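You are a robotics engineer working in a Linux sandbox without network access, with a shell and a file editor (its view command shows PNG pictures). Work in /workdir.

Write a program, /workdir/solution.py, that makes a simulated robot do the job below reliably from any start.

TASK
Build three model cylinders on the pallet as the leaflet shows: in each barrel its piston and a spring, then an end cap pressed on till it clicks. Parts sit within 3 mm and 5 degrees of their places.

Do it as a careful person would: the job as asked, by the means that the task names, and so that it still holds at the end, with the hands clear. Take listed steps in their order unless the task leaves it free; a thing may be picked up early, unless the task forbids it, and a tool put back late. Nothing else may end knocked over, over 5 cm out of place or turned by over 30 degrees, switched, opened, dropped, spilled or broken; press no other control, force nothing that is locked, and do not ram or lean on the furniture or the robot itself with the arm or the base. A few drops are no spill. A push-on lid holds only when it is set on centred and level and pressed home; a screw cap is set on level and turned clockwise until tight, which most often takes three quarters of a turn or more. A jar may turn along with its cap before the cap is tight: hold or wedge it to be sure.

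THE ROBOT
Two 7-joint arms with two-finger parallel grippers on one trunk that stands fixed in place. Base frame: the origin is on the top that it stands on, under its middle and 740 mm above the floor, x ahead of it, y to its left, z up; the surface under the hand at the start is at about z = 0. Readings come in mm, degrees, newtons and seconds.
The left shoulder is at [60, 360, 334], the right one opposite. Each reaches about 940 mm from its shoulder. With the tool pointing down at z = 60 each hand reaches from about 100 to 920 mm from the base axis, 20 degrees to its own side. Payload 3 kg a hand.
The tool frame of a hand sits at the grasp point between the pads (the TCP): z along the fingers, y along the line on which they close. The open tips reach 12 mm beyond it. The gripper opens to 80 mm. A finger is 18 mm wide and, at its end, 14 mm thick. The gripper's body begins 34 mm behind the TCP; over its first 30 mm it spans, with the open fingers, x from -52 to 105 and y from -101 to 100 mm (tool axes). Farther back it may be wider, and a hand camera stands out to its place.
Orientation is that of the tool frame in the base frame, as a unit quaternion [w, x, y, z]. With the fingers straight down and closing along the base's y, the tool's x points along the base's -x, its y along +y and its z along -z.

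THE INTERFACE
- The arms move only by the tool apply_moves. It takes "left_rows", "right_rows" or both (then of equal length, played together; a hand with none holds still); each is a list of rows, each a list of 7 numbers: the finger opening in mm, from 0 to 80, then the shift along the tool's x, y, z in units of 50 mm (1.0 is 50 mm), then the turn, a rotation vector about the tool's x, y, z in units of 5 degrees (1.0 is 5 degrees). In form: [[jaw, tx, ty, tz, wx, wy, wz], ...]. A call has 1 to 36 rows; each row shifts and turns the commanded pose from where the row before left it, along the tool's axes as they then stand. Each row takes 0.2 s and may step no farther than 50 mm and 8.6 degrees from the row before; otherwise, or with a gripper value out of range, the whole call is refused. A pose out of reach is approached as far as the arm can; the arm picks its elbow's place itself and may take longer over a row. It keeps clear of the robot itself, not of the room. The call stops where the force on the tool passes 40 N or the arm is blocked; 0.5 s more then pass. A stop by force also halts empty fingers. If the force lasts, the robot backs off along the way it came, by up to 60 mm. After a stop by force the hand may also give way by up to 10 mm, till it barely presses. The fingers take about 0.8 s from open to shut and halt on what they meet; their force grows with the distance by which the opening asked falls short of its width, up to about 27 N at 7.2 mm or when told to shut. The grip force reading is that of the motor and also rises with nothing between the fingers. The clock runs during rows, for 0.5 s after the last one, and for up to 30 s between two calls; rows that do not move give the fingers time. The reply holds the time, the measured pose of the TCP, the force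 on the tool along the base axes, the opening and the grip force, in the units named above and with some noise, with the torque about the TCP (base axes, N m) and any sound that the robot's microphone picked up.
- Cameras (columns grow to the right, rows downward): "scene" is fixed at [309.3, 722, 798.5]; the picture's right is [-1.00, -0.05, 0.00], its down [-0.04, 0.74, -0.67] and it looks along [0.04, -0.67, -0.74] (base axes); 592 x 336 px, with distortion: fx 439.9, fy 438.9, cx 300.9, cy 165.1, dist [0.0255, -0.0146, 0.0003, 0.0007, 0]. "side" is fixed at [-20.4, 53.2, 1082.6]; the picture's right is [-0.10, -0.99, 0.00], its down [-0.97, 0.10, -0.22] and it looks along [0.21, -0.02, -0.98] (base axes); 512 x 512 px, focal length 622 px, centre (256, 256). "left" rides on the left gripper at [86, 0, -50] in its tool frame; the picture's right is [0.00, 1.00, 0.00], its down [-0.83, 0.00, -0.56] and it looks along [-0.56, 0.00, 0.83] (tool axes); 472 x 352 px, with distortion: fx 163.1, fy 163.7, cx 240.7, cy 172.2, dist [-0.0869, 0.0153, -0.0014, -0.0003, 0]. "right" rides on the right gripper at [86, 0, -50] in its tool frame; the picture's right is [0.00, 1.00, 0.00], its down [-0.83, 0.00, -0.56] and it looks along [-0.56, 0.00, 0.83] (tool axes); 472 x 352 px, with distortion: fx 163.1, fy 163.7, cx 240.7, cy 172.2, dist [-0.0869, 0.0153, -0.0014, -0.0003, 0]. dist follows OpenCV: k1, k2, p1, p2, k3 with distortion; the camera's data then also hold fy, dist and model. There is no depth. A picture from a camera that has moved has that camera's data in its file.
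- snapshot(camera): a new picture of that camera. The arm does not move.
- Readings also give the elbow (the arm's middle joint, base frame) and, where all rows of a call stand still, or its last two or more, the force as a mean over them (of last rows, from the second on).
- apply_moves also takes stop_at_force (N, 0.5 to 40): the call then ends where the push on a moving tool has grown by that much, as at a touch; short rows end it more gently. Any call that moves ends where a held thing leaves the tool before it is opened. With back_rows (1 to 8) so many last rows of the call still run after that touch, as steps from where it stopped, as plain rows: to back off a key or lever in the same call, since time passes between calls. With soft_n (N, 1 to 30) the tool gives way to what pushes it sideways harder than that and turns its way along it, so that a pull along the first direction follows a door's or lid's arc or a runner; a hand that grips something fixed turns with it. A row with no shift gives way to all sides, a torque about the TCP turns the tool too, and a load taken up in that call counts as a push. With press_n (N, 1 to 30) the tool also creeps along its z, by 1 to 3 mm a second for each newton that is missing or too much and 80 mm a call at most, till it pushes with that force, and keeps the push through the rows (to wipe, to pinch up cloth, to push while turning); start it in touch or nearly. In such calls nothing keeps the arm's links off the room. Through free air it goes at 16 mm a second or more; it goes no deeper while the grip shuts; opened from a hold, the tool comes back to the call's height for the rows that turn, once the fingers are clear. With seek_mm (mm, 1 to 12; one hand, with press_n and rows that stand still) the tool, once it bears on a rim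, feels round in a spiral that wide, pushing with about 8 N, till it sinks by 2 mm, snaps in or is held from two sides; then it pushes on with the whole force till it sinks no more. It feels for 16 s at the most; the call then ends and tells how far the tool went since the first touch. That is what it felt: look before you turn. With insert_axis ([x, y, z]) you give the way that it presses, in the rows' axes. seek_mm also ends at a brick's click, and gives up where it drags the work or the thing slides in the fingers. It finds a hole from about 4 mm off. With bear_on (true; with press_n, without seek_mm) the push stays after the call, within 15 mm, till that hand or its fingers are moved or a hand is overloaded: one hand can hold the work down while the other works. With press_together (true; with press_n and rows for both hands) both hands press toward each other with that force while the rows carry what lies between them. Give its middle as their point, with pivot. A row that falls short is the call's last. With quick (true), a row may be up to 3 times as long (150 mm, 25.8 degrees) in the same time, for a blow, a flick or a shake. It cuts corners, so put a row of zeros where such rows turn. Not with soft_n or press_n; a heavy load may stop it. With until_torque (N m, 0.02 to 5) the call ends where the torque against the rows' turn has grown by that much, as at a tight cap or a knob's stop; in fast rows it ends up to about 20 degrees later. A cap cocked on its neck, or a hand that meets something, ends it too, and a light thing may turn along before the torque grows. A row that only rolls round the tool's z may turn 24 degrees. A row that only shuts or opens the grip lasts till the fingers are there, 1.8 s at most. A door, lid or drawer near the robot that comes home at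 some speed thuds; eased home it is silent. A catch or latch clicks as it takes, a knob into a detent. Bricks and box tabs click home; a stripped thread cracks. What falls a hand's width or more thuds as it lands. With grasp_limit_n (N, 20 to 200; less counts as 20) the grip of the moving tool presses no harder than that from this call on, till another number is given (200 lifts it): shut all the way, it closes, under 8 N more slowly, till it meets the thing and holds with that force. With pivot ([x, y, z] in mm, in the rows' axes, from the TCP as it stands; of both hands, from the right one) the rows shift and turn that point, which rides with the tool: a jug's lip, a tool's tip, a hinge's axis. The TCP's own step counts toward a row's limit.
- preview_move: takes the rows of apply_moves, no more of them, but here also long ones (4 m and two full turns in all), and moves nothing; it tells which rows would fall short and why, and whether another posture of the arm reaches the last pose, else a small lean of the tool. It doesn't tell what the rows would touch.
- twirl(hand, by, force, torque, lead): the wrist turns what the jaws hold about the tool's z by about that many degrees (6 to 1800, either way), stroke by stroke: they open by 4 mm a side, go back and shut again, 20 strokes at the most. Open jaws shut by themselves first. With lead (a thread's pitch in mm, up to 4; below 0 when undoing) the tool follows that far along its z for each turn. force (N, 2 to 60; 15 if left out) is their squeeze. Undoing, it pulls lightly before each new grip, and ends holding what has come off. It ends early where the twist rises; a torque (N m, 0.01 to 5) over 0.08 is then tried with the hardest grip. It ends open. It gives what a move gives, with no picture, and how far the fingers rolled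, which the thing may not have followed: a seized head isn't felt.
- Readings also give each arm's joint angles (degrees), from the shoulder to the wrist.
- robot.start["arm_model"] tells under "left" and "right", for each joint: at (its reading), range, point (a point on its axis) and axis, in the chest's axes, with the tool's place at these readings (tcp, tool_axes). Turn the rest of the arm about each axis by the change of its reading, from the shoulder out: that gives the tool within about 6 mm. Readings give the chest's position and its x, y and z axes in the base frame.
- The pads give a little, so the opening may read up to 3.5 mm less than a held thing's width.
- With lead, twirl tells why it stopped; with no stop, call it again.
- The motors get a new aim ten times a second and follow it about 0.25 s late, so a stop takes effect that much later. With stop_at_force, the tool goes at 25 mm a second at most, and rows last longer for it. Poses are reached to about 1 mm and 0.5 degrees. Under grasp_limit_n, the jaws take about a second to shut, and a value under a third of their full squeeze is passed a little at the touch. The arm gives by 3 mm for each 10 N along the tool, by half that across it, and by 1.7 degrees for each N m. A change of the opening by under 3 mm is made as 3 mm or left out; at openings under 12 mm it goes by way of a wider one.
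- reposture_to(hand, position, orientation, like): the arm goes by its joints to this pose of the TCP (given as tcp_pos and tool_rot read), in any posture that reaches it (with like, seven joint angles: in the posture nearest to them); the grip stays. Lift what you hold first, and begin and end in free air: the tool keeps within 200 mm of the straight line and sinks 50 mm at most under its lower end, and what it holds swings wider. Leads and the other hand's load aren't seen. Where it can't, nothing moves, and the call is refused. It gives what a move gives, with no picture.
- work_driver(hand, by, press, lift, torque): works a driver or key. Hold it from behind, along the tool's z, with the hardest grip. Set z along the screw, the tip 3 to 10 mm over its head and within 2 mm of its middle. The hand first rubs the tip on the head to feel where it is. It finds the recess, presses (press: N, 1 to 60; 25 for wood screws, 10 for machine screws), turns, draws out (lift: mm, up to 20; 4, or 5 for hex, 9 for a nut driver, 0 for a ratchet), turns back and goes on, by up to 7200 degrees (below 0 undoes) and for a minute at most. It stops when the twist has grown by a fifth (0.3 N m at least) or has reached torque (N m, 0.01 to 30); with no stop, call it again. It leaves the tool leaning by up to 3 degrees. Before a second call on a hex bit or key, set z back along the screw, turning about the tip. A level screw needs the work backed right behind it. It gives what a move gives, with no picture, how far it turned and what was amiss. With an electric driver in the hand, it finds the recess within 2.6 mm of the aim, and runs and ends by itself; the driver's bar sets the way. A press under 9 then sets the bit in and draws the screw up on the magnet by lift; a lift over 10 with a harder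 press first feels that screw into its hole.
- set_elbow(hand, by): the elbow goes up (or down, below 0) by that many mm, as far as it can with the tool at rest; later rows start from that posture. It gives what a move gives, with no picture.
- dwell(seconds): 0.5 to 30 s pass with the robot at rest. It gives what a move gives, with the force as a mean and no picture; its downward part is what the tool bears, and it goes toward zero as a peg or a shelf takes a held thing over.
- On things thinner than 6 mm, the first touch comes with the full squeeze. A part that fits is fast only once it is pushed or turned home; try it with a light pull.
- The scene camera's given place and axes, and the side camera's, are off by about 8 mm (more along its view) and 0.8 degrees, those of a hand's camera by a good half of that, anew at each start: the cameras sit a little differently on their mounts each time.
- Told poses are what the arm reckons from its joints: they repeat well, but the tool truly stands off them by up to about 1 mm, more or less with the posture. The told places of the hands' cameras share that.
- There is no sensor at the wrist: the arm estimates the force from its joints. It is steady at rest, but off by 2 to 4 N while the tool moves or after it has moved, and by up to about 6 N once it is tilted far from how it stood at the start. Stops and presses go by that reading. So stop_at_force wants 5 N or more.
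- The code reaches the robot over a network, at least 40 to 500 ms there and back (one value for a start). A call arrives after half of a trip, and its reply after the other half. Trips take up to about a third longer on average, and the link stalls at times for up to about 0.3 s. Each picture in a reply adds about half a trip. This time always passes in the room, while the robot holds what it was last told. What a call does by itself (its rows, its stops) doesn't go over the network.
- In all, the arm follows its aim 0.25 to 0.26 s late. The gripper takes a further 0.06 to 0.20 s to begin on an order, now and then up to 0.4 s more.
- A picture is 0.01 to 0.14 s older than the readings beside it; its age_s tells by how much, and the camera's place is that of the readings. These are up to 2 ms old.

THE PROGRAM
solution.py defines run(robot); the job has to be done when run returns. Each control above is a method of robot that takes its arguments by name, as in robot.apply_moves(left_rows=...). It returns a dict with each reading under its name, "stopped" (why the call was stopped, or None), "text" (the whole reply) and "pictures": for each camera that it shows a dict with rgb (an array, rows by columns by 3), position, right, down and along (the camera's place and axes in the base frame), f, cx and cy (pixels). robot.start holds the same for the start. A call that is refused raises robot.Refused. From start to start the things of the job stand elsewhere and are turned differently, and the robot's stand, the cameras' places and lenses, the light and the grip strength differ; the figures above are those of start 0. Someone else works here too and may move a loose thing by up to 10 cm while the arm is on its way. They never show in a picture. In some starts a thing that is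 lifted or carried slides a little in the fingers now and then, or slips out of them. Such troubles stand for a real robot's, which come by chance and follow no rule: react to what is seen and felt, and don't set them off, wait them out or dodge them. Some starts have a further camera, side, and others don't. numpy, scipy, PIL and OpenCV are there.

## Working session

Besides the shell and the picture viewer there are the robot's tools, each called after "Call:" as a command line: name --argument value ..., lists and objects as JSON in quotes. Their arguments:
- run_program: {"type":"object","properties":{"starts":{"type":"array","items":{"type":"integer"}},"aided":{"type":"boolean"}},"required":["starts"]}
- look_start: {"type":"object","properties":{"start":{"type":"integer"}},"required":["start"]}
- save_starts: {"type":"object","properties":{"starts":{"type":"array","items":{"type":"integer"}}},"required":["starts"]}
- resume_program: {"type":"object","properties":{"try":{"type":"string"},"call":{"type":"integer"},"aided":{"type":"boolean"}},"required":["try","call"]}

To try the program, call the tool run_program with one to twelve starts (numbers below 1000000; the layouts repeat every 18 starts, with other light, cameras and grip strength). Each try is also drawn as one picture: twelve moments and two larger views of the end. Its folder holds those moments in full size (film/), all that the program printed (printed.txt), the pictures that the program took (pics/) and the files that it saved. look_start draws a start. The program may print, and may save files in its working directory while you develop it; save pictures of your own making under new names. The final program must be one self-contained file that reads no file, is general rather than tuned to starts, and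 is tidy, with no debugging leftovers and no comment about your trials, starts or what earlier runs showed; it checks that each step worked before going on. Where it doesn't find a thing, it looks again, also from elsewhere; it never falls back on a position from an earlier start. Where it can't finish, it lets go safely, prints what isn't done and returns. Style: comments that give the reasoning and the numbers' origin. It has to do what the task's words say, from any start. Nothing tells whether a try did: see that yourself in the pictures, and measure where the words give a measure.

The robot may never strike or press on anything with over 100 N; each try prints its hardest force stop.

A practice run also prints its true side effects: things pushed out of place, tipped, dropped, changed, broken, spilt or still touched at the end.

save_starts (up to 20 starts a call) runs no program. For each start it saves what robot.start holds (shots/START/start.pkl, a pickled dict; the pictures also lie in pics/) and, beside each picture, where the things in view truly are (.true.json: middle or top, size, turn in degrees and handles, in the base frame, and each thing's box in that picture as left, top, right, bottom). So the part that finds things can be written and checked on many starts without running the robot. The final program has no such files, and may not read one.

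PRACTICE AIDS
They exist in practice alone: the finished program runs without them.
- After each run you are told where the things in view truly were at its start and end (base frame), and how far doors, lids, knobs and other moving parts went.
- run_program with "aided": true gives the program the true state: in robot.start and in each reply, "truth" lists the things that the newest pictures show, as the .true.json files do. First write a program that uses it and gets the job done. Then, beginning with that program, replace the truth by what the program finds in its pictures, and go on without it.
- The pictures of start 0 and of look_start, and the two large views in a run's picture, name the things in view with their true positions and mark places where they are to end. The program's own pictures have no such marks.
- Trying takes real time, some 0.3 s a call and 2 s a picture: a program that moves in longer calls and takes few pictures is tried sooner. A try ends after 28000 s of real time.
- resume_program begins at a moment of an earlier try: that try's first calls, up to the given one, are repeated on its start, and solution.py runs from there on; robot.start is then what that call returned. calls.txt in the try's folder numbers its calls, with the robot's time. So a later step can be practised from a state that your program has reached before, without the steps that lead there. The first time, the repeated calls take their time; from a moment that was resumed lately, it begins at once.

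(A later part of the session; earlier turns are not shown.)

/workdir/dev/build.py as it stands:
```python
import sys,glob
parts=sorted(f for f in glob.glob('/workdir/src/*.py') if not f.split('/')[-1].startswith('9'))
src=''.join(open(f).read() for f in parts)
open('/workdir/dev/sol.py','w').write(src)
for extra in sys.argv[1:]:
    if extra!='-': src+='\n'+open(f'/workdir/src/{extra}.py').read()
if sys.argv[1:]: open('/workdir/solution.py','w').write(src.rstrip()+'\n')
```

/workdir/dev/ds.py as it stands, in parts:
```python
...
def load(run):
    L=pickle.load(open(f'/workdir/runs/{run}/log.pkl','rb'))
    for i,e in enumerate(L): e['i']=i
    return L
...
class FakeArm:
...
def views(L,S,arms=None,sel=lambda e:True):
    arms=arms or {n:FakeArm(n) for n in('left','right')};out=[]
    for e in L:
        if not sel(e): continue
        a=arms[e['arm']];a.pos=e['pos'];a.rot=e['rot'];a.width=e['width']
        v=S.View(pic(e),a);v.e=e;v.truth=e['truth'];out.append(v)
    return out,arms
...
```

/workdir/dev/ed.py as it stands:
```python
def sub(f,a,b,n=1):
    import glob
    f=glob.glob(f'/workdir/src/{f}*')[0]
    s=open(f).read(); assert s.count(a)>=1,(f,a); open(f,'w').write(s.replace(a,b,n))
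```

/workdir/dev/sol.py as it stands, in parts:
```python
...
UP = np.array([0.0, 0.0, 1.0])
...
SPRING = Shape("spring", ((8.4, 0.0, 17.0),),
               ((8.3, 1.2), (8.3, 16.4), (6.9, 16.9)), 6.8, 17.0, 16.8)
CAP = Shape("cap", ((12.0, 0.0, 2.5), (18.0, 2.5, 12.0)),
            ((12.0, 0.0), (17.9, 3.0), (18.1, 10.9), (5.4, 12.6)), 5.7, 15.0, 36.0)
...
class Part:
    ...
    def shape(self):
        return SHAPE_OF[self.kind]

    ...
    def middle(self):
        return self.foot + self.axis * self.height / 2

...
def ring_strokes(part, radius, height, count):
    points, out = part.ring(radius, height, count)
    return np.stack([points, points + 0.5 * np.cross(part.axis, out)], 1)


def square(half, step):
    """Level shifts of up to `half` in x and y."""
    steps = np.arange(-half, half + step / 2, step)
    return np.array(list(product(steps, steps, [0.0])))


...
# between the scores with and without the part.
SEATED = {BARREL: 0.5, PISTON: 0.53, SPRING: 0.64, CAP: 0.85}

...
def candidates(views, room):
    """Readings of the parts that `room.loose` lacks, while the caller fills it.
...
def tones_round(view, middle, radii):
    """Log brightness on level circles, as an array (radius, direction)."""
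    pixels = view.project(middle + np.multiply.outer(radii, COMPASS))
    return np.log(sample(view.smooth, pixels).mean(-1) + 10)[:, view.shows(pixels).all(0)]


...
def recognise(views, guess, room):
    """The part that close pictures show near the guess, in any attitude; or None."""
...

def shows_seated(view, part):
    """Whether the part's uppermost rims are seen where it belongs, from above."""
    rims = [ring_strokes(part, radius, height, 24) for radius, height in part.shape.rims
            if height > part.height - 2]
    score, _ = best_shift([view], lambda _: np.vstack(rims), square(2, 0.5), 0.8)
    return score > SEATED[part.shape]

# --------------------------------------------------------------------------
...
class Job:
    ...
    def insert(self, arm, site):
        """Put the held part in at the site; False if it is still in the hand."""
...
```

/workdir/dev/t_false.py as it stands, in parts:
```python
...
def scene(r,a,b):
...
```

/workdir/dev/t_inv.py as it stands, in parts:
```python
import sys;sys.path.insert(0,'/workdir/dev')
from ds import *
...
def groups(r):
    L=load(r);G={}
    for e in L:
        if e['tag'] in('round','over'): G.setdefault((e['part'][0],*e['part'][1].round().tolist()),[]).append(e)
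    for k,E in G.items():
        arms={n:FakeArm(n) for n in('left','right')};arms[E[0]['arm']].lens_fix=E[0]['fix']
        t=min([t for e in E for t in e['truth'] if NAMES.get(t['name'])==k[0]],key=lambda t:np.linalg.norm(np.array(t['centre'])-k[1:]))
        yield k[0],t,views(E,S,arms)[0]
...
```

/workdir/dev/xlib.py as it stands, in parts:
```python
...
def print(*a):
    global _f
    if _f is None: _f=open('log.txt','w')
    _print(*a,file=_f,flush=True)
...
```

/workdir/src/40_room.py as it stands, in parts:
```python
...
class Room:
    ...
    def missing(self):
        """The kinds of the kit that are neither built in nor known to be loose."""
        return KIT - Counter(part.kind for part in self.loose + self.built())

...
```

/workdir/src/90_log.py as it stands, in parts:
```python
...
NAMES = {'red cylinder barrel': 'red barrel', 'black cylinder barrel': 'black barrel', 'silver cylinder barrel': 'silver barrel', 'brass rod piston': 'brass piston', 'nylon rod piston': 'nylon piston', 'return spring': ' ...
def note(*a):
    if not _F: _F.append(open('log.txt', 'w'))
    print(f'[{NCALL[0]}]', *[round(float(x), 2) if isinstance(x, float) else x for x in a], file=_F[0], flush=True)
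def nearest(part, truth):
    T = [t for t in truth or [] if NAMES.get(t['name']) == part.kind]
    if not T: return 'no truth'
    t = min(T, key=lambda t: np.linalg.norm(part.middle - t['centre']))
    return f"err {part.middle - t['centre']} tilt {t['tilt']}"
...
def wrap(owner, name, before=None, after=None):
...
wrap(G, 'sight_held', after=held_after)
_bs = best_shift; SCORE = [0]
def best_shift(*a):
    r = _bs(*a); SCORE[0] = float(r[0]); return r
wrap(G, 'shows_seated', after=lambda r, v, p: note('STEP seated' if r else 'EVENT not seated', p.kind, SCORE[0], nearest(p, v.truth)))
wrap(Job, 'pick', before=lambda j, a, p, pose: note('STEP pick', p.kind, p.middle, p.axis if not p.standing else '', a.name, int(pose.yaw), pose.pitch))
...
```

```bash
cd /workdir; cat dev/t_top3.py; cat src/94_drop.py
```

```text
from ds import *
import sol as S,time,collections,glob,os
R=collections.defaultdict(list)
def ridge(v,part,rs,q,ch):
    sh=S.square(2,.5)[:,None]
    t=[np.log(S.sample(v.rgb,v.project(part.ring(r,16.4,24)[0]+sh))+10)@ch for r in rs]
    return np.percentile(t[1]-np.maximum(t[0],t[2]),q,axis=1).max()
def ridge2(v,part,q):
    return max(np.percentile(t[1]-np.maximum(t[0],t[2]),q) for t in (S.tones_round(v,part.foot+16.4*S.UP+sh,[6.5,7.7,9]) for sh in S.square(2,.5)))
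def disc(v,part):
    sh=S.square(1.5,.5)[:,None]
    t=[np.log(S.sample(v.rgb,v.project(part.ring(r,43,24)[0]+sh))+10) for r in (4,6.2)]
    return np.median(np.linalg.norm(t[0]-t[1],axis=2),axis=1).max()
D=[]
for r in RUNS+[os.path.basename(p) for p in sorted(glob.glob('/workdir/runs/017*'))]:
    if r=='012_start6': continue
    L=load(r)
    if r in RUNS: L,arms=prepared(S,r)
    else: arms={n:FakeArm(n) for n in('left','right')}
    for e in L:
        if not(e['tag'][-3:]=='841' or e['tag']=='shows'): continue
        v=views([e],S,arms)[0][0]
        if r not in RUNS: v.arm.lens_fix=e['fix']
        T=[p for p in true_parts(S,e['truth']) if np.linalg.norm((p.foot-v.eye)[:2])<10 and p.foot[2]>40]
        B=[p for p in T if p.shape is S.BARREL]
        if not B: continue
        b=S.sight_part([v],B[0]) or B[0];c=S.flat(b.foot)
        if e['site']: n=len(e['site'][1])
        elif e['part']: n=sum(S.SEAT[s]<=S.SEAT[S.SHAPE_OF[e['part'][0]]] for s in S.SEAT)
        if n in(2,3):
            p=S.Part('spring',c+59*S.UP)
            R['spring '+('present' if n==3 else 'absent')].append([ridge(v,p,rs,q,np.array(ch)) for rs in((6.2,7.6,9.2),(6.5,7.7,9)) for q in(50,70) for ch in((0,0,1),)]+[ridge2(v,p,70),ridge2(v,p,50)])
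        if n in(1,2):
            p=S.Part('brass piston',c+51*S.UP)
            R['piston '+('present' if n==2 else 'absent')].append([disc(v,p)])
for k,a in sorted(R.items()):
    a=np.array(a);print(k,len(a),np.percentile(a,[0,10,50,90,100],axis=0).T.round(2).tolist())
def _drops(robot):
    job = Job(robot); job.survey(); room = job.room; pilot = job.pilot
    rng = np.random.default_rng(int(abs(robot.start['left_tcp_pos'][0]) * 10)); dropped = []
    def refresh():
        for t in robot.truth or []:
            if t['name'] in NAMES and not any(np.linalg.norm(p.middle - t['centre']) < 12 for p in room.loose):
                p = Part(NAMES[t['name']], np.zeros(3), UP.copy() if t['tilt'] < 20 or t['tilt'] > 160 else np.array([1., 0, 0])); p.foot = np.array(t['centre']) - p.axis * p.height / 2
                room.loose.append(p); dropped.append(p)
    def drop(part):
        flip = part.shape in (CAP, BARREL) and rng.random() < 0.7
        for style in ([Style((-29,))] if flip else []) + [STRAIGHT, LEANING]:
            for arm, _, pose in job.planner.grasps([part], sorted(job.arms, key=lambda a: a.parked), style)[:3]:
                pilot.use(arm); arm.jaw = opening(part, pose)
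                if not pilot.way(arm, pose.backed(70), pose, room.risen(pose, 150)): continue
                job.pick(arm, part, pose)
                if not arm.held: return
                spots = job.planner.free_spots(arm, [arm]); rng.shuffle(spots)
                for spot in spots[:30]:
                    goal = Pose(spot + UP * (100 if flip else 130), rng.uniform(-180, 180), rng.uniform(60, 80) if flip else rng.uniform(-20, 40))
                    if clearance(goal, 60, room.obstacles(), arm.held) > 10 and room.strain(arm, goal) < 0.5 and pilot.travel(arm, goal): break
                arm.held = None; arm.open_to(60); arm.follow([arm.pose.at_height(220)]); arm.follow([arm.pose._replace(pitch=15)]); arm.look(); refresh()
                return
    for part in sorted(room.loose, key=lambda p: -p.foot[1]):
        if part in room.loose: job.attempt(drop, part)
    room.loose = []; views = []
    for P in (SWEEP, SECOND_SWEEP):
        for arm in pilot.in_turn():
            for pose in sweep_poses(arm, P, 290):
                if pilot.travel(arm, pose): arm.look(); LOG[-1]['tag'] = 'sweep1' if P is SWEEP else 'sweep2'; refresh()
    def close(arm, part):
        for pose in poses_round(arm, part.middle + 10 * UP)[:6]:
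            if room.strain(arm, pose) < 1 and pilot.travel(arm, pose): arm.look(); LOG[-1].update(tag='round', part=(part.kind, part.middle))
        pilot.overhead(arm, part.middle, Pose(part.middle, arm.azimuth(part.middle) * 0.7, 0.), (75, 110, 150)); arm.look(); LOG[-1].update(tag='over', part=(part.kind, part.middle))
    for arm in pilot.in_turn():
        for part in list(room.loose):
            best = min(job.arms, key=lambda a: abs(a.radius(part.middle) - 480))
            if best is arm and part.middle[2] > 0: job.attempt(close, arm, part)
_run = _drops
```

```bash
cd /workdir; cat > /tmp/e1.py <<'EOF'
import sys; sys.path.insert(0,'/workdir/dev')
from ed import sub
sub('20','''    """Whether the part's uppermost rims are seen where it belongs, from above."""
    rims = [ring_strokes(part, radius, height, 24) for radius, height in part.shape.rims
            if height > part.height - 2]
    score, _ = best_shift([view], lambda _: np.vstack(rims), square(2, 0.5), 0.8)
    return score > SEATED[part.shape]
''','''    """Whether the part's top is seen where it belongs, from above."""
    return seated_score(view, part) > SEATED[part.shape]
''')
sub('20','''def shows_seated(view, part):''','''def seated_score(view, part):
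    """The edge score of the uppermost rims. A spring's are too much like the
    bore's, so for it this tells how bright its top coil is against both sides."""
    shifts = square(2, 0.5)
    if part.shape is SPRING:
        top = part.foot + 16.4 * UP
        rings = (tones_round(view, top + shift, [6.5, 7.7, 9.0]) for shift in shifts)
        return max(np.percentile([0, *(coil - np.maximum(inner, outer))], 70)
                   for inner, coil, outer in rings)
    rims = [ring_strokes(part, radius, height, 24) for radius, height in part.shape.rims
            if height > part.height - 2]
    return best_shift([view], lambda _: np.vstack(rims), shifts, 0.8)[0]


def shows_seated(view, part):''')
sub('20','SPRING: 0.64, CAP','SPRING: 0.2, CAP')
sub('90',"""_bs = best_shift; SCORE = [0]
def best_shift(*a):
    r = _bs(*a); SCORE[0] = float(r[0]); return r
wrap(G, 'shows_seated', after=lambda r, v, p: note('STEP seated' if r else 'EVENT not seated', p.kind, SCORE[0], nearest(p, v.truth)))""",
"""wrap(G, 'shows_seated', after=lambda r, v, p: note('STEP seated' if r else 'EVENT not seated', p.kind, float(seated_score(v, p)), nearest(p, v.truth)))""")
EOF
python3 /tmp/e1.py; python3 dev/build.py 90_log; cat dev/t_false.py | head -40; cat dev/t_rec2.py | head -30; cat dev/t_inv.py | head -30
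```

```text
"""best false merits in the fallen and pallet passes, per kind"""
import sys;sys.path.insert(0,'/workdir/dev')
from ds import *
import sol as S,time
def scene(r,a,b):
    L=load(r);arms={n:FakeArm(n) for n in('left','right')}
    for e in L[a:b+1]: arms[e['arm']].lens_fix=e['fix']
    V,_=views(L[a:b+1],S,arms)
    for x in arms.values(): x.shoulder=np.array([60,360*x.side,334.])
    room=S.Room(list(arms.values()))
    T=[t for e in L[a:b+1] for t in e['truth']]
    import re
    txt=open(f'/workdir/runs/{r}/log.txt').read()
    cams=[np.array(list(map(float,m.split()))) for m in re.findall(r'STEP camera \d+ \[[^]]*\] \[([^]]*)\]',txt)]
    lf=re.findall(r'STEP leaflet \(array\(\[([^]]*)\]\), ([-\d.]+)\)',txt)[-1]
    room.furnish(S.Frame(np.mean(cams,0),0.),S.Frame(np.array(list(map(float,lf[0].split(',')))),float(lf[1])))
    P=true_parts(S,T)
    for site in room.sites:
        c=room.pallet.place([*site.offset,0])
        for p in sorted(P,key=lambda p:p.foot[2]):
            if np.linalg.norm((p.foot-c)[:2])<5 and p.foot[2]>40: site.parts.append(p)
    return V,room,[p for p in P if p not in room.built()]
if __name__=='__main__':
  for spec in sys.argv[1:]:
    r,a,b=spec.split(':');V,room,P=scene(r,int(a),int(b));t=time.time()
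    for view in V:
        view.mask(room.leaflet.place(S.LEAFLET_CORNERS))
        for part in room.built(): view.mask(part.hull()[::3])
    on=[v.without(room.pallet.place(S.PALLET_CORNERS)) for v in V]
    spots=S.busy_spots(on,room);print(spec,len(spots),'spots',len(P),'loose')
    for nm,seen,places,ax in(('fallen',on,spots,S.fallen_axes),('pallet',V,S.pallet_spots(room.pallet),lambda sh:[S.UP,*S.fallen_axes(sh)])):
        out=[]
        for kind in('black barrel','silver barrel','nylon piston','brass piston','spring','cap'):
            R=[S.identify(seen,sp,[kind],ax) for sp in places if all(np.linalg.norm(S.flat(sp-p.middle))>22 for p in P)]
            R=[(m,p) for m,p in R if p and (p.lowest>5 or room.is_table(p.middle)) and all(np.linalg.norm(p.middle-o.middle)>18 for o in P+room.built())]
            if R: m,p=max(R,key=S.first);out.append(f'{kind[:8]} {m:.2f}'+(f' {p.middle.round()} {p.axis.round(1)}' if m>0.42 else ''))
        print('  ',nm,'; '.join(out),round(time.time()-t),flush=True)
from t_inv import *
from t_false import scene
import time
if sys.argv[1]=='true':
  for r in(20,21,23):
    for kind,t,V in groups(f'019_start{r}'):
        if kind=='spring' or t['tilt'] in(90,102):
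            c=S.flat(t['centre']);m,p=S.recognise(V[:4]+V[4:][-1:],S.Part(kind,c).resting_at(c+S.flat([4,-3])),False)
            tn=np.hstack([S.tones_round(v,p.middle,[2,7.7]) for v in V])
            sc=[round(float(S.best_shift([v],lambda v:S.part_outline(p,v.eye,1.5),S.square(2,1),1.0)[0]),2) for v in V]
            print(r,kind,t['tilt'],round(m,2),p.axis,'err',p.middle-t['centre'],'ring',round(np.median(tn[1]-tn[0]),2),sc,flush=True)
else:
  rng=np.random.default_rng(1)
  for r in('017_start18','017_start19','017_start24','019_start20','019_start23'):
    _,room,P=scene(r,20,35);L=load(r);E=[e for e in L if e['tag']=='calibrate'][:4]
    arms={n:FakeArm(n) for n in('left','right')};arms[E[0]['arm']].lens_fix=[e for e in L if e['arm']==E[0]['arm']][-1]['fix'];V=views(E,S,arms)[0]
    sp=S.pallet_spots(room.pallet);out=[]
    for kind in('black barrel','silver barrel','nylon piston','spring'):
        ms=[S.recognise(V,S.Part(kind,s).resting_at(s),True)[0] for s in sp[rng.choice(len(sp),3,replace=False)]]
        out.append((kind,np.round(ms,2)))
    print(r,out,flush=True)
import sys;sys.path.insert(0,'/workdir/dev')
from ds import *
import sol as S
def groups(r):
    L=load(r);G={}
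    for e in L:
        if e['tag'] in('round','over'): G.setdefault((e['part'][0],*e['part'][1].round().tolist()),[]).append(e)
    for k,E in G.items():
        arms={n:FakeArm(n) for n in('left','right')};arms[E[0]['arm']].lens_fix=E[0]['fix']
        t=min([t for e in E for t in e['truth'] if NAMES.get(t['name'])==k[0]],key=lambda t:np.linalg.norm(np.array(t['centre'])-k[1:]))
        yield k[0],t,views(E,S,arms)[0]
def crop(v,p,h=32,k=3):
    x,y=v.project(np.array(p,float)).round().astype(int);x=np.clip(x,0,471);y=np.clip(y,0,351)
    return up(np.pad(v.rgb.astype(np.uint8),((h,h),(h,h),(0,0)))[y:y+2*h,x:x+2*h],k)
if __name__=='__main__':
    ims=[];lab=[]
    for r in(20,21,23):
        for kind,t,V in groups(f'019_start{r}'):
            if 'piston' in kind or (kind=='spring' and t['tilt']!=90): continue
            for v in (V[0],V[-1]): ims.append(crop(v,t['centre'],36,2));lab.append(f"{r} {kind[:3]} {t['tilt']} {v.e['tag']}")
    save('/workdir/view/a.png',mont(ims,8,lab))
```

```bash
cd /workdir/dev; cat > t_smoke.py <<'EOF'
from t_inv import *
from t_false import scene
import time
for r in sys.argv[1:]:
    _,room,P=scene(r,20,35);L=load(r)
    arms={n:FakeArm(n) for n in('left','right')}
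    for n in arms: arms[n].lens_fix=[e for e in L if e['arm']==n][-1]['fix']
    room.bare_views=sum([views([e for e in L if e['tag']=='calibrate' and e['arm']==n][:4],S,arms)[0] for n in arms],[])
    V=views([e for e in L if e['tag'] in('sweep1','sweep2')],S,arms)[0]
    T=[t for v in V for t in v.truth]
    t0=time.time();room.loose=[]
    G=list(groups(r))
    for p in S.candidates(V,room):
        c=[t for t in T if NAMES.get(t['name'])==p.kind];t=min(c,key=lambda t:np.linalg.norm(p.middle-t['centre']))
        d=np.linalg.norm(p.middle-t['centre'])
        print(r,p.kind,p.middle.round(),p.axis.round(1),'err',d.round(1),'tilt',t['tilt'],round(time.time()-t0),end=' ')
        g=[g for g in G if np.linalg.norm(p.middle-g[1]['centre'])<20]
        if g:
            room.loose.append(p);q=S.recognise(g[0][2][:6],p,room);room.loose.pop()
            print('->',q and (q.axis.round(1),(q.middle-t['centre']).round(1)),round(time.time()-t0),flush=True)
            if q: room.loose.append(q)
        else: print(flush=True)
    print('missing',room.missing())
EOF
python3 t_smoke.py 019_start20 019_start23
```

```text
019_start20 cap [ 467. -474.    6.] [0. 0. 1.] err 0.9 tilt 0 8 -> (array([0., 0., 1.]), array([0.5, 0.2, 0.2])) 9
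019_start20 black barrel [370. 438.  16.] [0. 0. 1.] err 0.9 tilt 0 9 -> (array([-0., -0.,  1.]), array([ 0.2, -0.7,  0.2])) 10
019_start20 red barrel [441.  37.  16.] [0. 0. 1.] err 0.6 tilt 0 10 -> (array([-0., -0.,  1.]), array([ 0. , -0.8,  0.4])) 10
019_start20 cap [174. 377.   6.] [0. 0. 1.] err 0.3 tilt 0 10 
019_start20 cap [536. 422.   6.] [0. 0. 1.] err 2.0 tilt 180 10 -> (array([-0., -0., -1.]), array([-0.6, -0.6, -0.5])) 11
019_start20 cap [174. 377.   6.] [0. 0. 1.] err 0.3 tilt 0 11 
019_start20 spring [407. -51.   9.] [0. 0. 1.] err 0.6 tilt 0 11 -> (array([0., 0., 1.]), array([ 0.1, -0.1, -0.3])) 12
019_start20 spring [ 441. -360.    9.] [0. 0. 1.] err 0.9 tilt 0 12 -> (array([0., 0., 1.]), array([ 0.9,  0.3, -0.4])) 13
019_start20 spring [ 418. -165.    9.] [0. 0. 1.] err 0.6 tilt 180 13 -> (array([0., 0., 1.]), array([ 0.7, -0.4, -0.3])) 13
019_start20 nylon piston [ 143. -246.   22.] [0. 0. 1.] err 0.4 tilt 0 14 -> (array([0., 0., 1.]), array([ 0.1, -0.3, -0.1])) 14
019_start20 silver barrel [515. 649.  16.] [0. 0. 1.] err 1.8 tilt 180 14 -> (array([ 0.,  0., -1.]), array([-0.2, -0.5, -0. ])) 14
019_start20 cap [174. 377.   6.] [0. 0. 1.] err 0.3 tilt 0 223 
019_start20 cap [174. 377.   6.] [0. 0. 1.] err 0.3 tilt 0 223 
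019_start20 brass piston [371. 135.   9.] [-0.3 -0.9 -0.2] err 1.0 tilt 102 223 -> (array([-0.3, -0.9, -0.2]), array([-0.2, -1.1,  0.4])) 232
019_start20 brass piston [ 514. -411.    9.] [-0.9  0.5 -0.2] err 1.7 tilt 102 233 -> (array([-0.9,  0.5, -0.2]), array([0.7, 0.6, 0.3])) 233
missing Counter({'cap': 1})
019_start23 cap [217. 258.   6.] [0. 0. 1.] err 0.7 tilt 0 11 -> (array([0., 0., 1.]), array([-0.6,  0.2,  0.1])) 11
019_start23 cap [ 443. -466.    6.] [0. 0. 1.] err 0.7 tilt 180 12 -> (array([-0., -0., -1.]), array([-0.1,  0.7, -0.6])) 13
019_start23 spring [282. 252.   9.] [0. 0. 1.] err 0.7 tilt 0 13 -> (array([0., 0., 1.]), array([-0.1,  0.7, -0.5])) 14
019_start23 brass piston [78. 57. 22.] [0. 0. 1.] err 1.1 tilt 0 14 
019_start23 cap [510. 415.   6.] [0. 0. 1.] err 2.3 tilt 180 14 -> (array([-0., -0., -1.]), array([-1. , -1. , -0.5])) 15
019_start23 silver barrel [ 168. -110.   16.] [0. 0. 1.] err 0.7 tilt 0 15 -> (array([0., 0., 1.]), array([-1.6, -0.5, -0.2])) 16
019_start23 spring [122. -48.   9.] [0. 0. 1.] err 1.3 tilt 180 17 -> (array([0., 0., 1.]), array([-0.8, -0.6, -0.5])) 17
019_start23 spring [348. 466.   8.] [0. 0. 1.] err 1.2 tilt 0 17 -> (array([0., 0., 1.]), array([ 0.5, -0.8, -0.6])) 18
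019_start23 black barrel [419. 312.  16.] [0. 0. 1.] err 2.3 tilt 90 19 -> (array([ 0.8, -0.6,  0. ]), array([-0.2, -1. , -0. ])) 20
019_start23 brass piston [78. 57. 22.] [0. 0. 1.] err 1.1 tilt 0 236 
019_start23 red barrel [ 604. -196.   18.] [ 0.1 -1.   0. ] err 20.3 tilt 180 237 
019_start23 nylon piston [ 579. -283.    9.] [-0.6 -0.8 -0.2] err 1.4 tilt 102 237 -> (array([-0.5, -0.8, -0.2]), array([ 0.1, -0.1,  0.3])) 237
019_start23 brass piston [349. 422.   9.] [-0.5 -0.8 -0.2] err 1.2 tilt 102 237 -> (array([-0.5, -0.8, -0.2]), array([0.7, 0.3, 0.3])) 238
missing Counter({'red barrel': 1, 'brass piston': 1})
```

Call:
run_program --starts '[25,26,27,28,29,30,31,32,33,34,35,36]' --aided true

```text
start 25: the program ran to its end; ended at 595 s after 534 calls; force stops 0; side effects: none; picture: runs/020_start25/film.png
truly, at the start (base frame, mm): red cylinder barrel middle [409.0, 240.0, 16.0], turned 136.0 degrees; brass rod piston middle [262.0, 223.0, 22.0], turned -61.0 degrees; return spring middle [326.0, 181.0, 9.0], turned 93.0 degrees; black cylinder barrel middle [249.0, -335.0, 16.0], turned 57.0 degrees; nylon rod piston middle [254.0, -264.0, 22.0], turned 115.0 degrees; return spring middle [330.0, 319.0, 9.0], turned 10.0 degrees; silver cylinder barrel middle [186.0, -45.0, 16.0], turned 91.0 degrees; brass rod piston middle [196.0, -112.0, 22.0], turned -116.0 degrees; return spring middle [288.0, -167.0, 9.0], turned -169.0 degrees; cylinder end cap middle [216.0, 297.0, 6.0], turned 137.0 degrees; cylinder end cap middle [211.0, 371.0, 6.0], turned -70.0 degrees; cylinder end cap middle [399.0, -290.0, 6.0], turned -29.0 degrees; leaflet middle [606.0, -29.0, 133.0], turned -75.0 degrees
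truly, at the end (base frame, mm): red cylinder barrel middle [262.0, 82.0, 63.0], turned 102.0 degrees; brass rod piston middle [319.0, -25.0, 73.0], turned -81.0 degrees; return spring middle [320.0, -25.0, 68.0], turned 128.0 degrees; black cylinder barrel middle [261.0, -25.0, 63.0], turned 52.0 degrees; nylon rod piston middle [262.0, -25.0, 73.0], turned 121.0 degrees; return spring middle [263.0, 82.0, 68.0], turned 6.0 degrees; silver cylinder barrel middle [319.0, -25.0, 63.0], turned 24.0 degrees; brass rod piston middle [262.0, 82.0, 73.0], turned -90.0 degrees; return spring middle [263.0, -25.0, 68.0], turned -158.0 degrees; cylinder end cap middle [261.0, -25.0, 83.0], turned 39.0 degrees; cylinder end cap middle [319.0, -25.0, 84.0], turned 154.0 degrees; cylinder end cap middle [262.0, 82.0, 83.0], turned -34.0 degrees

start 26: the program ran to its end; ended at 2771 s after 2186 calls; force stops 0; side effects: none; picture: runs/020_start26/film.png
truly, at the start (base frame, mm): red cylinder barrel middle [346.0, 238.0, 16.0], turned 64.0 degrees; brass rod piston middle [231.0, 182.0, 22.0], turned -11.0 degrees; return spring middle [283.0, 290.0, 9.0], turned 75.0 degrees; black cylinder barrel middle [169.0, -110.0, 16.0], turned 80.0 degrees; nylon rod piston middle [400.0, -63.0, 22.0], turned 19.0 degrees; return spring middle [419.0, 319.0, 9.0], turned -178.0 degrees; silver cylinder barrel middle [284.0, -323.0, 16.0], turned -93.0 degrees; brass rod piston middle [299.0, -239.0, 22.0], turned -139.0 degrees; return spring middle [294.0, -152.0, 9.0], turned -34.0 degrees; cylinder end cap middle [223.0, 270.0, 6.0], turned -73.0 degrees; cylinder end cap middle [307.0, 428.0, 6.0], turned -150.0 degrees; cylinder end cap middle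 [358.0, -345.0, 6.0], turned -132.0 degrees; leaflet middle [593.0, -20.0, 133.0], turned -105.0 degrees
truly, at the end (base frame, mm): red cylinder barrel middle [507.0, 294.0, 16.0], turned 66.0 degrees; brass rod piston middle [231.0, 182.0, 22.0], turned -11.0 degrees; return spring middle [260.0, -25.0, 85.0], turned 59.0 degrees; black cylinder barrel middle [261.0, -24.0, 63.0], turned 115.0 degrees; nylon rod piston middle [261.0, -24.0, 73.0], turned 34.0 degrees; return spring middle [261.0, -26.0, 68.0], turned 137.0 degrees; silver cylinder barrel middle [318.0, -24.0, 63.0], turned -88.0 degrees; brass rod piston middle [318.0, -24.0, 73.0], turned -133.0 degrees; cylinder end cap middle [223.0, 270.0, 6.0], turned -73.0 degrees; cylinder end cap middle [307.0, 428.0, 6.0], turned -150.0 degrees; cylinder end cap middle [318.0, -24.0, 84.0], turned -105.0 degrees
Giving up on the red barrel for the red barrel: all tries failed.
Giving up on the cap for the black barrel: all tries failed.
Not done: the cylinder with the red barrel, from its red barrel on.
Not done: the cylinder with the black barrel, from its cap on.

start 27: the program ran to its end; ended at 1612 s after 1151 calls; force stops 0; side effects: none; picture: runs/020_start27/film.png
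truly, at the start (base frame, mm): red cylinder barrel middle [418.0, 180.0, 16.0], turned 54.0 degrees; brass rod piston middle [361.0, 330.0, 22.0], turned 77.0 degrees; return spring middle [173.0, 202.0, 9.0], turned -4.0 degrees; black cylinder barrel middle [300.0, -44.0, 16.0], turned -144.0 degrees; nylon rod piston middle [492.0, -140.0, 22.0], turned -158.0 degrees; return spring middle [403.0, 436.0, 9.0], turned 173.0 degrees; silver cylinder barrel middle [236.0, -218.0, 16.0], turned 57.0 degrees; brass rod piston middle [329.0, -221.0, 22.0], turned -24.0 degrees; return spring middle [188.0, 49.0, 9.0], turned -23.0 degrees; cylinder end cap middle [291.0, 326.0, 6.0], turned 109.0 degrees; cylinder end cap middle [323.0, 453.0, 6.0], turned -163.0 degrees; cylinder end cap middle [301.0, -150.0, 6.0], turned -157.0 degrees; leaflet middle [585.0, 120.0, 133.0], turned -98.0 degrees
truly, at the end (base frame, mm): red cylinder barrel middle [260.0, 183.0, 63.0], turned 70.0 degrees; brass rod piston middle [260.0, 184.0, 73.0], turned 72.0 degrees; return spring middle [261.0, 184.0, 68.0], turned 52.0 degrees; black cylinder barrel middle [262.0, 76.0, 63.0], turned -159.0 degrees; nylon rod piston middle [263.0, 76.0, 73.0], turned -173.0 degrees; return spring middle [262.0, 77.0, 68.0], turned 112.0 degrees; silver cylinder barrel middle [320.0, 77.0, 63.0], turned 77.0 degrees; brass rod piston middle [320.0, 77.0, 73.0], turned -4.0 degrees; return spring middle [319.0, 77.0, 68.0], turned -153.0 degrees; cylinder end cap middle [260.0, 183.0, 83.0], turned 104.0 degrees; cylinder end cap middle [323.0, 453.0, 6.0], turned -163.0 degrees; cylinder end cap middle [262.0, 76.0, 83.0], turned -136.0 degrees
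truly, parts that move: brown spares box inner wall turns from 90 (shut) to 0 (open) degrees: -0 at the start, -0 to -0 on the way, -0 at the end
  return _methods._mean(a, axis=axis, dtype=dtype,
  ret = ret.dtype.type(ret / rcount)
Giving up on the spring for the silver barrel: it is not to be found, or lies where no hand fits.
Not done: the cylinder with the silver barrel, from its spring on.

start 28: the program ran to its end; ended at 3175 s after 1979 calls; force stops 0; side effects: none; picture: runs/020_start28/film.png
truly, at the start (base frame, mm): red cylinder barrel middle [119.0, 86.0, 16.0], turned 55.0 degrees; brass rod piston middle [412.0, 29.0, 22.0], turned -132.0 degrees; return spring middle [412.0, 167.0, 9.0], turned 49.0 degrees; black cylinder barrel middle [406.0, -364.0, 16.0], turned 123.0 degrees; nylon rod piston middle [391.0, -186.0, 22.0], turned -150.0 degrees; return spring middle [265.0, 351.0, 9.0], turned 59.0 degrees; silver cylinder barrel middle [242.0, -234.0, 16.0], turned 17.0 degrees; brass rod piston middle [272.0, -150.0, 22.0], turned -130.0 degrees; return spring middle [189.0, -340.0, 9.0], turned -68.0 degrees; cylinder end cap middle [266.0, 251.0, 6.0], turned -25.0 degrees; cylinder end cap middle [378.0, 337.0, 6.0], turned -63.0 degrees; cylinder end cap middle [307.0, -407.0, 6.0], turned 113.0 degrees; leaflet middle [580.0, 5.0, 133.0], turned -86.0 degrees
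truly, at the end (base frame, mm): red cylinder barrel middle [262.0, 84.0, 63.0], turned -130.0 degrees; brass rod piston middle [262.0, 84.0, 73.0], turned -155.0 degrees; return spring middle [262.0, 85.0, 68.0], turned 34.0 degrees; black cylinder barrel middle [261.0, -22.0, 63.0], turned 169.0 degrees; nylon rod piston middle [261.0, -22.0, 73.0], turned -124.0 degrees; return spring middle [260.0, -22.0, 68.0], turned 40.0 degrees; silver cylinder barrel middle [320.0, -22.0, 63.0], turned 16.0 degrees; brass rod piston middle [320.0, -22.0, 73.0], turned -124.0 degrees; return spring middle [321.0, -21.0, 68.0], turned 49.0 degrees; cylinder end cap middle [262.0, 84.0, 84.0], turned -30.0 degrees; cylinder end cap middle [261.0, -22.0, 83.0], turned -83.0 degrees; cylinder end cap middle [320.0, -22.0, 84.0], turned 153.0 degrees

start 29: the program ran to its end; ended at 596 s after 503 calls; force stops 0; side effects: none; picture: runs/020_start29/film.png
truly, at the start (base frame, mm): red cylinder barrel middle [299.0, 295.0, 16.0], turned 136.0 degrees; brass rod piston middle [203.0, 295.0, 22.0], turned -90.0 degrees; return spring middle [470.0, 351.0, 9.0], turned -121.0 degrees; black cylinder barrel middle [157.0, -199.0, 16.0], turned 114.0 degrees; nylon rod piston middle [179.0, 15.0, 22.0], turned -99.0 degrees; return spring middle [403.0, 444.0, 9.0], turned -98.0 degrees; silver cylinder barrel middle [179.0, 104.0, 16.0], turned -34.0 degrees; brass rod piston middle [346.0, -66.0, 22.0], turned -167.0 degrees; return spring middle [181.0, -65.0, 9.0], turned -113.0 degrees; cylinder end cap middle [355.0, 396.0, 6.0], turned 174.0 degrees; cylinder end cap middle [309.0, 519.0, 6.0], turned -78.0 degrees; cylinder end cap middle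 [295.0, -24.0, 6.0], turned 96.0 degrees; leaflet middle [589.0, 88.0, 133.0], turned -96.0 degrees; build pallet middle [290.0, 130.0, 30.0], turned -90.0 degrees
truly, at the end (base frame, mm): red cylinder barrel middle [262.0, 183.0, 63.0], turned 131.0 degrees; brass rod piston middle [319.0, 77.0, 73.0], turned 165.0 degrees; return spring middle [261.0, 77.0, 68.0], turned -164.0 degrees; black cylinder barrel middle [262.0, 77.0, 63.0], turned 150.0 degrees; nylon rod piston middle [261.0, 77.0, 73.0], turned -103.0 degrees; return spring middle [319.0, 75.0, 68.0], turned -142.0 degrees; silver cylinder barrel middle [319.0, 76.0, 63.0], turned 1.0 degrees; brass rod piston middle [262.0, 183.0, 73.0], turned -152.0 degrees; return spring middle [262.0, 182.0, 68.0], turned -98.0 degrees; cylinder end cap middle [262.0, 76.0, 84.0], turned 129.0 degrees; cylinder end cap middle [319.0, 76.0, 83.0], turned -128.0 degrees; cylinder end cap middle [262.0, 183.0, 84.0], turned 71.0 degrees
truly, parts that move: brown spares box inner wall turns from 90 (shut) to 0 (open) degrees: -0 at the start, -0 to -0 on the way, -0 at the end; brown spares box wall top turns from 90 (shut) to 0 (open) degrees: -0 at the start, -0 to -0 on the way, -0 at the end

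start 30: the program ran to its end; ended at 2685 s after 2086 calls; force stops 0; side effects: none; picture: runs/020_start30/film.png
truly, at the start (base frame, mm): red cylinder barrel middle [174.0, 140.0, 16.0], turned 30.0 degrees; brass rod piston middle [155.0, 25.0, 22.0], turned -100.0 degrees; return spring middle [333.0, 143.0, 9.0], turned 56.0 degrees; black cylinder barrel middle [396.0, -102.0, 16.0], turned -24.0 degrees; nylon rod piston middle [383.0, -373.0, 22.0], turned -172.0 degrees; return spring middle [245.0, 217.0, 9.0], turned 98.0 degrees; silver cylinder barrel middle [396.0, -225.0, 16.0], turned 22.0 degrees; brass rod piston middle [461.0, -248.0, 22.0], turned 70.0 degrees; return spring middle [334.0, -224.0, 9.0], turned -38.0 degrees; cylinder end cap middle [162.0, 222.0, 6.0], turned 120.0 degrees; cylinder end cap middle [318.0, 401.0, 6.0], turned 111.0 degrees; cylinder end cap middle [116.0, -84.0, 6.0], turned 160.0 degrees; leaflet middle [580.0, 39.0, 133.0], turned -96.0 degrees; build pallet middle [290.0, -20.0, 30.0], turned -90.0 degrees
truly, at the end (base frame, mm): red cylinder barrel middle [261.0, 34.0, 63.0], turned 5.0 degrees; brass rod piston middle [319.0, -75.0, 73.0], turned 30.0 degrees; return spring middle [262.0, -71.0, 68.0], turned 81.0 degrees; black cylinder barrel middle [262.0, -72.0, 63.0], turned 21.0 degrees; nylon rod piston middle [262.0, -72.0, 73.0], turned -124.0 degrees; return spring middle [261.0, 33.0, 68.0], turned 93.0 degrees; silver cylinder barrel middle [319.0, -74.0, 63.0], turned 35.0 degrees; brass rod piston middle [262.0, 34.0, 73.0], turned 95.0 degrees; return spring middle [261.0, -71.0, 85.0], turned -143.0 degrees; cylinder end cap middle [261.0, 34.0, 83.0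], turned 75.0 degrees; cylinder end cap middle [340.0, -190.0, 6.0], turned 175.0 degrees; cylinder end cap middle [116.0, -84.0, 6.0], turned 160.0 degrees
Giving up on the spring for the silver barrel: it is not to be found, or lies where no hand fits.
Giving up on the cap for the black barrel: all tries failed.
Not done: the cylinder with the black barrel, from its cap on.
Not done: the cylinder with the silver barrel, from its spring on.

start 31: the program ran to its end; ended at 4185 s after 3036 calls; force stops 0; side effects: none; picture: runs/020_start31/film.png
truly, at the start (base frame, mm): red cylinder barrel middle [402.0, 47.0, 16.0], turned 48.0 degrees; brass rod piston middle [391.0, 146.0, 22.0], turned 27.0 degrees; return spring middle [237.0, 191.0, 9.0], turned -104.0 degrees; black cylinder barrel middle [378.0, -259.0, 16.0], turned -171.0 degrees; nylon rod piston middle [425.0, -76.0, 22.0], turned 22.0 degrees; return spring middle [119.0, 215.0, 9.0], turned -148.0 degrees; silver cylinder barrel middle [352.0, -451.0, 16.0], turned -42.0 degrees; brass rod piston middle [119.0, -36.0, 22.0], turned 50.0 degrees; return spring middle [189.0, -100.0, 9.0], turned 42.0 degrees; cylinder end cap middle [345.0, 226.0, 6.0], turned 79.0 degrees; cylinder end cap middle [323.0, 315.0, 6.0], turned -161.0 degrees; cylinder end cap middle [196.0, -374.0, 6.0], turned -4.0 degrees; leaflet middle [576.0, -83.0, 133.0], turned -88.0 degrees; build pallet middle [290.0, -20.0, 30.0], turned -90.0 degrees
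truly, at the end (base frame, mm): red cylinder barrel middle [261.0, 34.0, 63.0], turned 63.0 degrees; brass rod piston middle [261.0, 34.0, 73.0], turned 4.0 degrees; return spring middle [260.0, 34.0, 68.0], turned -112.0 degrees; black cylinder barrel middle [261.0, -74.0, 63.0], turned -136.0 degrees; nylon rod piston middle [261.0, -73.0, 73.0], turned 35.0 degrees; return spring middle [262.0, -72.0, 85.0], turned -64.0 degrees; silver cylinder barrel middle [320.0, -73.0, 63.0], turned -2.0 degrees; brass rod piston middle [320.0, -74.0, 73.0], turned 26.0 degrees; return spring middle [261.0, -75.0, 68.0], turned -27.0 degrees; cylinder end cap middle [261.0, 34.0, 83.0], turned 87.0 degrees; cylinder end cap middle [173.0, -52.0, 6.0], turned -25.0 degrees; cylinder end cap middle [196.0, -374.0, 6.0], turned -4.0 degrees
  return _methods._mean(a, axis=axis, dtype=dtype,
  ret = ret.dtype.type(ret / rcount)
Giving up on the spring for the silver barrel: it is not to be found, or lies where no hand fits.
Giving up on the cap for the black barrel: all tries failed.
Not done: the cylinder with the black barrel, from its cap on.
Not done: the cylinder with the silver barrel, from its spring on.

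start 32: the program ran to its end; ended at 645 s after 586 calls; force stops 0; side effects: none; picture: runs/020_start32/film.png
truly, at the start (base frame, mm): red cylinder barrel middle [139.0, 86.0, 16.0], turned 14.0 degrees; brass rod piston middle [397.0, 95.0, 22.0], turned -6.0 degrees; return spring middle [102.0, 183.0, 9.0], turned -52.0 degrees; black cylinder barrel middle [95.0, -223.0, 16.0], turned -155.0 degrees; nylon rod piston middle [315.0, -144.0, 22.0], turned -149.0 degrees; return spring middle [219.0, 311.0, 9.0], turned -158.0 degrees; silver cylinder barrel middle [412.0, -20.0, 16.0], turned -66.0 degrees; brass rod piston middle [449.0, -113.0, 22.0], turned 128.0 degrees; return spring middle [433.0, -208.0, 9.0], turned -25.0 degrees; cylinder end cap middle [383.0, 220.0, 6.0], turned -97.0 degrees; cylinder end cap middle [333.0, 358.0, 6.0], turned 112.0 degrees; cylinder end cap middle [271.0, -49.0, 6.0], turned -27.0 degrees; leaflet middle [576.0, 203.0, 133.0], turned -86.0 degrees; build pallet middle [290.0, 130.0, 30.0], turned -90.0 degrees
truly, at the end (base frame, mm): red cylinder barrel middle [261.0, 182.0, 63.0], turned -141.0 degrees; brass rod piston middle [319.0, 76.0, 73.0], turned 97.0 degrees; return spring middle [263.0, 77.0, 68.0], turned -65.0 degrees; black cylinder barrel middle [262.0, 77.0, 63.0], turned 160.0 degrees; nylon rod piston middle [262.0, 76.0, 73.0], turned -154.0 degrees; return spring middle [317.0, 77.0, 68.0], turned 111.0 degrees; silver cylinder barrel middle [319.0, 77.0, 63.0], turned -66.0 degrees; brass rod piston middle [261.0, 183.0, 73.0], turned 153.0 degrees; return spring middle [261.0, 182.0, 68.0], turned 0.0 degrees; cylinder end cap middle [319.0, 77.0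, 84.0], turned 104.0 degrees; cylinder end cap middle [262.0, 77.0, 83.0], turned 93.0 degrees; cylinder end cap middle [261.0, 182.0, 84.0], turned -31.0 degrees
truly, parts that move: brown spares box inner wall turns from 90 (shut) to 0 (open) degrees: -0 at the start, -0 to -0 on the way, -0 at the end

start 33: the program ran to its end; ended at 754 s after 507 calls; force stops 0; side effects: none; picture: runs/020_start33/film.png
truly, at the start (base frame, mm): red cylinder barrel middle [192.0, 231.0, 16.0], turned 47.0 degrees; brass rod piston middle [148.0, 5.0, 22.0], turned 60.0 degrees; return spring middle [207.0, 99.0, 9.0], turned 114.0 degrees; black cylinder barrel middle [184.0, -256.0, 16.0], turned 127.0 degrees; nylon rod piston middle [382.0, -171.0, 22.0], turned 127.0 degrees; return spring middle [219.0, 425.0, 9.0], turned -168.0 degrees; silver cylinder barrel middle [345.0, -240.0, 16.0], turned 177.0 degrees; brass rod piston middle [235.0, -183.0, 22.0], turned 160.0 degrees; return spring middle [349.0, -331.0, 9.0], turned 126.0 degrees; cylinder end cap middle [212.0, 159.0, 6.0], turned -4.0 degrees; cylinder end cap middle [383.0, 398.0, 6.0], turned -85.0 degrees; cylinder end cap middle [280.0, -452.0, 6.0], turned 178.0 degrees; leaflet middle [588.0, -62.0, 133.0], turned -87.0 degrees
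truly, at the end (base frame, mm): red cylinder barrel middle [262.0, 34.0, 63.0], turned 2.0 degrees; brass rod piston middle [318.0, -72.0, 73.0], turned -154.0 degrees; return spring middle [262.0, -73.0, 68.0], turned 175.0 degrees; black cylinder barrel middle [262.0, -74.0, 63.0], turned -158.0 degrees; nylon rod piston middle [262.0, -74.0, 73.0], turned 123.0 degrees; silver cylinder barrel middle [318.0, -72.0, 63.0], turned -178.0 degrees; brass rod piston middle [262.0, 34.0, 73.0], turned 176.0 degrees; return spring middle [262.0, 35.0, 68.0], turned 112.0 degrees; cylinder end cap middle [262.0, 33.0, 84.0], turned -20.0 degrees; cylinder end cap middle [262.0, -74.0, 83.0], turned -114.0 degrees; cylinder end cap middle [318.0, -72.0, 83.0], turned -122.0 degrees

start 34: the program ran to its end; ended at 1101 s after 891 calls; force stops 0; side effects: none; picture: runs/020_start34/film.png
truly, at the start (base frame, mm): red cylinder barrel middle [348.0, 151.0, 16.0], turned 147.0 degrees; brass rod piston middle [181.0, 36.0, 22.0], turned -141.0 degrees; return spring middle [419.0, 210.0, 9.0], turned -53.0 degrees; black cylinder barrel middle [398.0, -153.0, 16.0], turned -47.0 degrees; nylon rod piston middle [415.0, -82.0, 22.0], turned 13.0 degrees; return spring middle [359.0, 211.0, 9.0], turned -36.0 degrees; silver cylinder barrel middle [275.0, -331.0, 16.0], turned -52.0 degrees; brass rod piston middle [200.0, -139.0, 22.0], turned -98.0 degrees; return spring middle [384.0, -381.0, 9.0], turned -44.0 degrees; cylinder end cap middle [151.0, 215.0, 6.0], turned 11.0 degrees; cylinder end cap middle [300.0, 329.0, 6.0], turned -70.0 degrees; cylinder end cap middle [329.0, -231.0, 6.0], turned 96.0 degrees; leaflet middle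 [553.0, -150.0, 133.0], turned -91.0 degrees; build pallet middle [290.0, -20.0, 30.0], turned -90.0 degrees
truly, at the end (base frame, mm): red cylinder barrel middle [260.0, 32.0, 63.0], turned 151.0 degrees; brass rod piston middle [260.0, 32.0, 73.0], turned -64.0 degrees; return spring middle [260.0, 31.0, 68.0], turned -78.0 degrees; black cylinder barrel middle [440.0, -431.0, 16.0], turned -177.0 degrees; nylon rod piston middle [415.0, -82.0, 22.0], turned 13.0 degrees; return spring middle [359.0, 211.0, 9.0], turned -36.0 degrees; silver cylinder barrel middle [275.0, -331.0, 16.0], turned -52.0 degrees; brass rod piston middle [200.0, -139.0, 22.0], turned -98.0 degrees; return spring middle [384.0, -381.0, 9.0], turned -44.0 degrees; cylinder end cap middle [151.0, 215.0, 6.0], turned 11.0 degrees; cylinder end cap middle [300.0, 329.0, 6.0], turned -70.0 degrees; cylinder end cap middle [261.0, 32.0, 84.0], turned 100.0 degrees
Giving up on the black barrel for the black barrel: all tries failed.
Giving up on the silver barrel for the silver barrel: all tries failed.
Not done: the cylinder with the black barrel, from its black barrel on.
Not done: the cylinder with the silver barrel, from its silver barrel on.

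start 35: the program ran to its end; ended at 2815 s after 1657 calls; force stops 0; side effects: none; picture: runs/020_start35/film.png
truly, at the start (base frame, mm): red cylinder barrel middle [389.0, 213.0, 16.0], turned -82.0 degrees; brass rod piston middle [442.0, 225.0, 22.0], turned 9.0 degrees; return spring middle [453.0, 291.0, 9.0], turned -174.0 degrees; black cylinder barrel middle [298.0, -91.0, 16.0], turned -174.0 degrees; nylon rod piston middle [405.0, -181.0, 22.0], turned 110.0 degrees; return spring middle [337.0, 382.0, 9.0], turned 57.0 degrees; silver cylinder barrel middle [359.0, -27.0, 16.0], turned 32.0 degrees; brass rod piston middle [306.0, -151.0, 22.0], turned 54.0 degrees; return spring middle [206.0, 90.0, 9.0], turned 36.0 degrees; cylinder end cap middle [468.0, 451.0, 6.0], turned 42.0 degrees; cylinder end cap middle [283.0, 553.0, 6.0], turned -177.0 degrees; cylinder end cap middle [397.0, -117.0, 6.0], turned 44.0 degrees; leaflet middle [589.0, 161.0, 133.0], turned -89.0 degrees; build pallet middle [290.0, 130.0, 30.0], turned -90.0 degrees
truly, at the end (base frame, mm): red cylinder barrel middle [262.0, 184.0, 63.0], turned -57.0 degrees; brass rod piston middle [262.0, 184.0, 73.0], turned 34.0 degrees; return spring middle [262.0, 78.0, 68.0], turned 157.0 degrees; black cylinder barrel middle [261.0, 77.0, 63.0], turned -169.0 degrees; nylon rod piston middle [261.0, 78.0, 73.0], turned 134.0 degrees; return spring middle [261.0, 183.0, 68.0], turned 53.0 degrees; silver cylinder barrel middle [319.0, 77.0, 63.0], turned 8.0 degrees; brass rod piston middle [320.0, 77.0, 73.0], turned 63.0 degrees; return spring middle [206.0, 90.0, 9.0], turned 36.0 degrees; cylinder end cap middle [468.0, 451.0, 6.0],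 turned 42.0 degrees; cylinder end cap middle [283.0, 553.0, 6.0], turned -177.0 degrees; cylinder end cap middle [262.0, 184.0, 84.0], turned 60.0 degrees
truly, parts that move: brown spares box inner wall turns from 90 (shut) to 0 (open) degrees: -0 at the start, -0 to -0 on the way, -0 at the end; brown spares box wall top turns from 90 (shut) to 0 (open) degrees: -0 at the start, -0 to -0 on the way, -0 at the end; brown spares box front wall turns from 90 (shut) to 0 (open) degrees: -0 at the start, -0 to -0 on the way, -0 at the end
Giving up on the spring for the black barrel: it is not to be found, or lies where no hand fits.
Giving up on the spring for the silver barrel: it is not to be found, or lies where no hand fits.
Not done: the cylinder with the black barrel, from its spring on.
Not done: the cylinder with the silver barrel, from its spring on.

start 36: the program ran to its end; ended at 1617 s after 1011 calls; force stops 0; side effects: none; picture: runs/020_start36/film.png
truly, at the start (base frame, mm): red cylinder barrel middle [352.0, 194.0, 16.0], turned -28.0 degrees; brass rod piston middle [152.0, 79.0, 22.0], turned -88.0 degrees; return spring middle [456.0, -8.0, 9.0], turned -105.0 degrees; black cylinder barrel middle [287.0, -225.0, 16.0], turned 101.0 degrees; nylon rod piston middle [233.0, -152.0, 22.0], turned 80.0 degrees; return spring middle [272.0, 263.0, 9.0], turned 6.0 degrees; silver cylinder barrel middle [130.0, -97.0, 16.0], turned 4.0 degrees; brass rod piston middle [147.0, -180.0, 22.0], turned 136.0 degrees; return spring middle [415.0, -90.0, 9.0], turned -43.0 degrees; cylinder end cap middle [423.0, 274.0, 6.0], turned -162.0 degrees; cylinder end cap middle [352.0, 331.0, 6.0], turned 85.0 degrees; cylinder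 end cap middle [411.0, -269.0, 6.0], turned -165.0 degrees; leaflet middle [593.0, 108.0, 133.0], turned -93.0 degrees; build pallet middle [290.0, 30.0, 30.0], turned -90.0 degrees
truly, at the end (base frame, mm): red cylinder barrel middle [260.0, 83.0, 63.0], turned -22.0 degrees; brass rod piston middle [72.0, 45.0, 22.0], turned -99.0 degrees; return spring middle [456.0, -8.0, 9.0], turned -105.0 degrees; black cylinder barrel middle [262.0, -23.0, 63.0], turned 106.0 degrees; nylon rod piston middle [262.0, -24.0, 73.0], turned 86.0 degrees; return spring middle [263.0, -25.0, 68.0], turned 1.0 degrees; silver cylinder barrel middle [320.0, -23.0, 63.0], turned 160.0 degrees; brass rod piston middle [261.0, 83.0, 73.0], turned 151.0 degrees; return spring middle [261.0, 84.0, 68.0], turned -8.0 degrees; cylinder end cap middle [262.0, -23.0, 84.0], turned 178.0 degrees; cylinder end cap middle [352.0, 331.0, 6.0], turned 85.0 degrees; cylinder end cap middle [260.0, 83.0, 84.0], turned -129.0 degrees
Giving up on the brass piston for the silver barrel: it is not to be found, or lies where no hand fits.
Not done: the cylinder with the silver barrel, from its brass piston on.
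```

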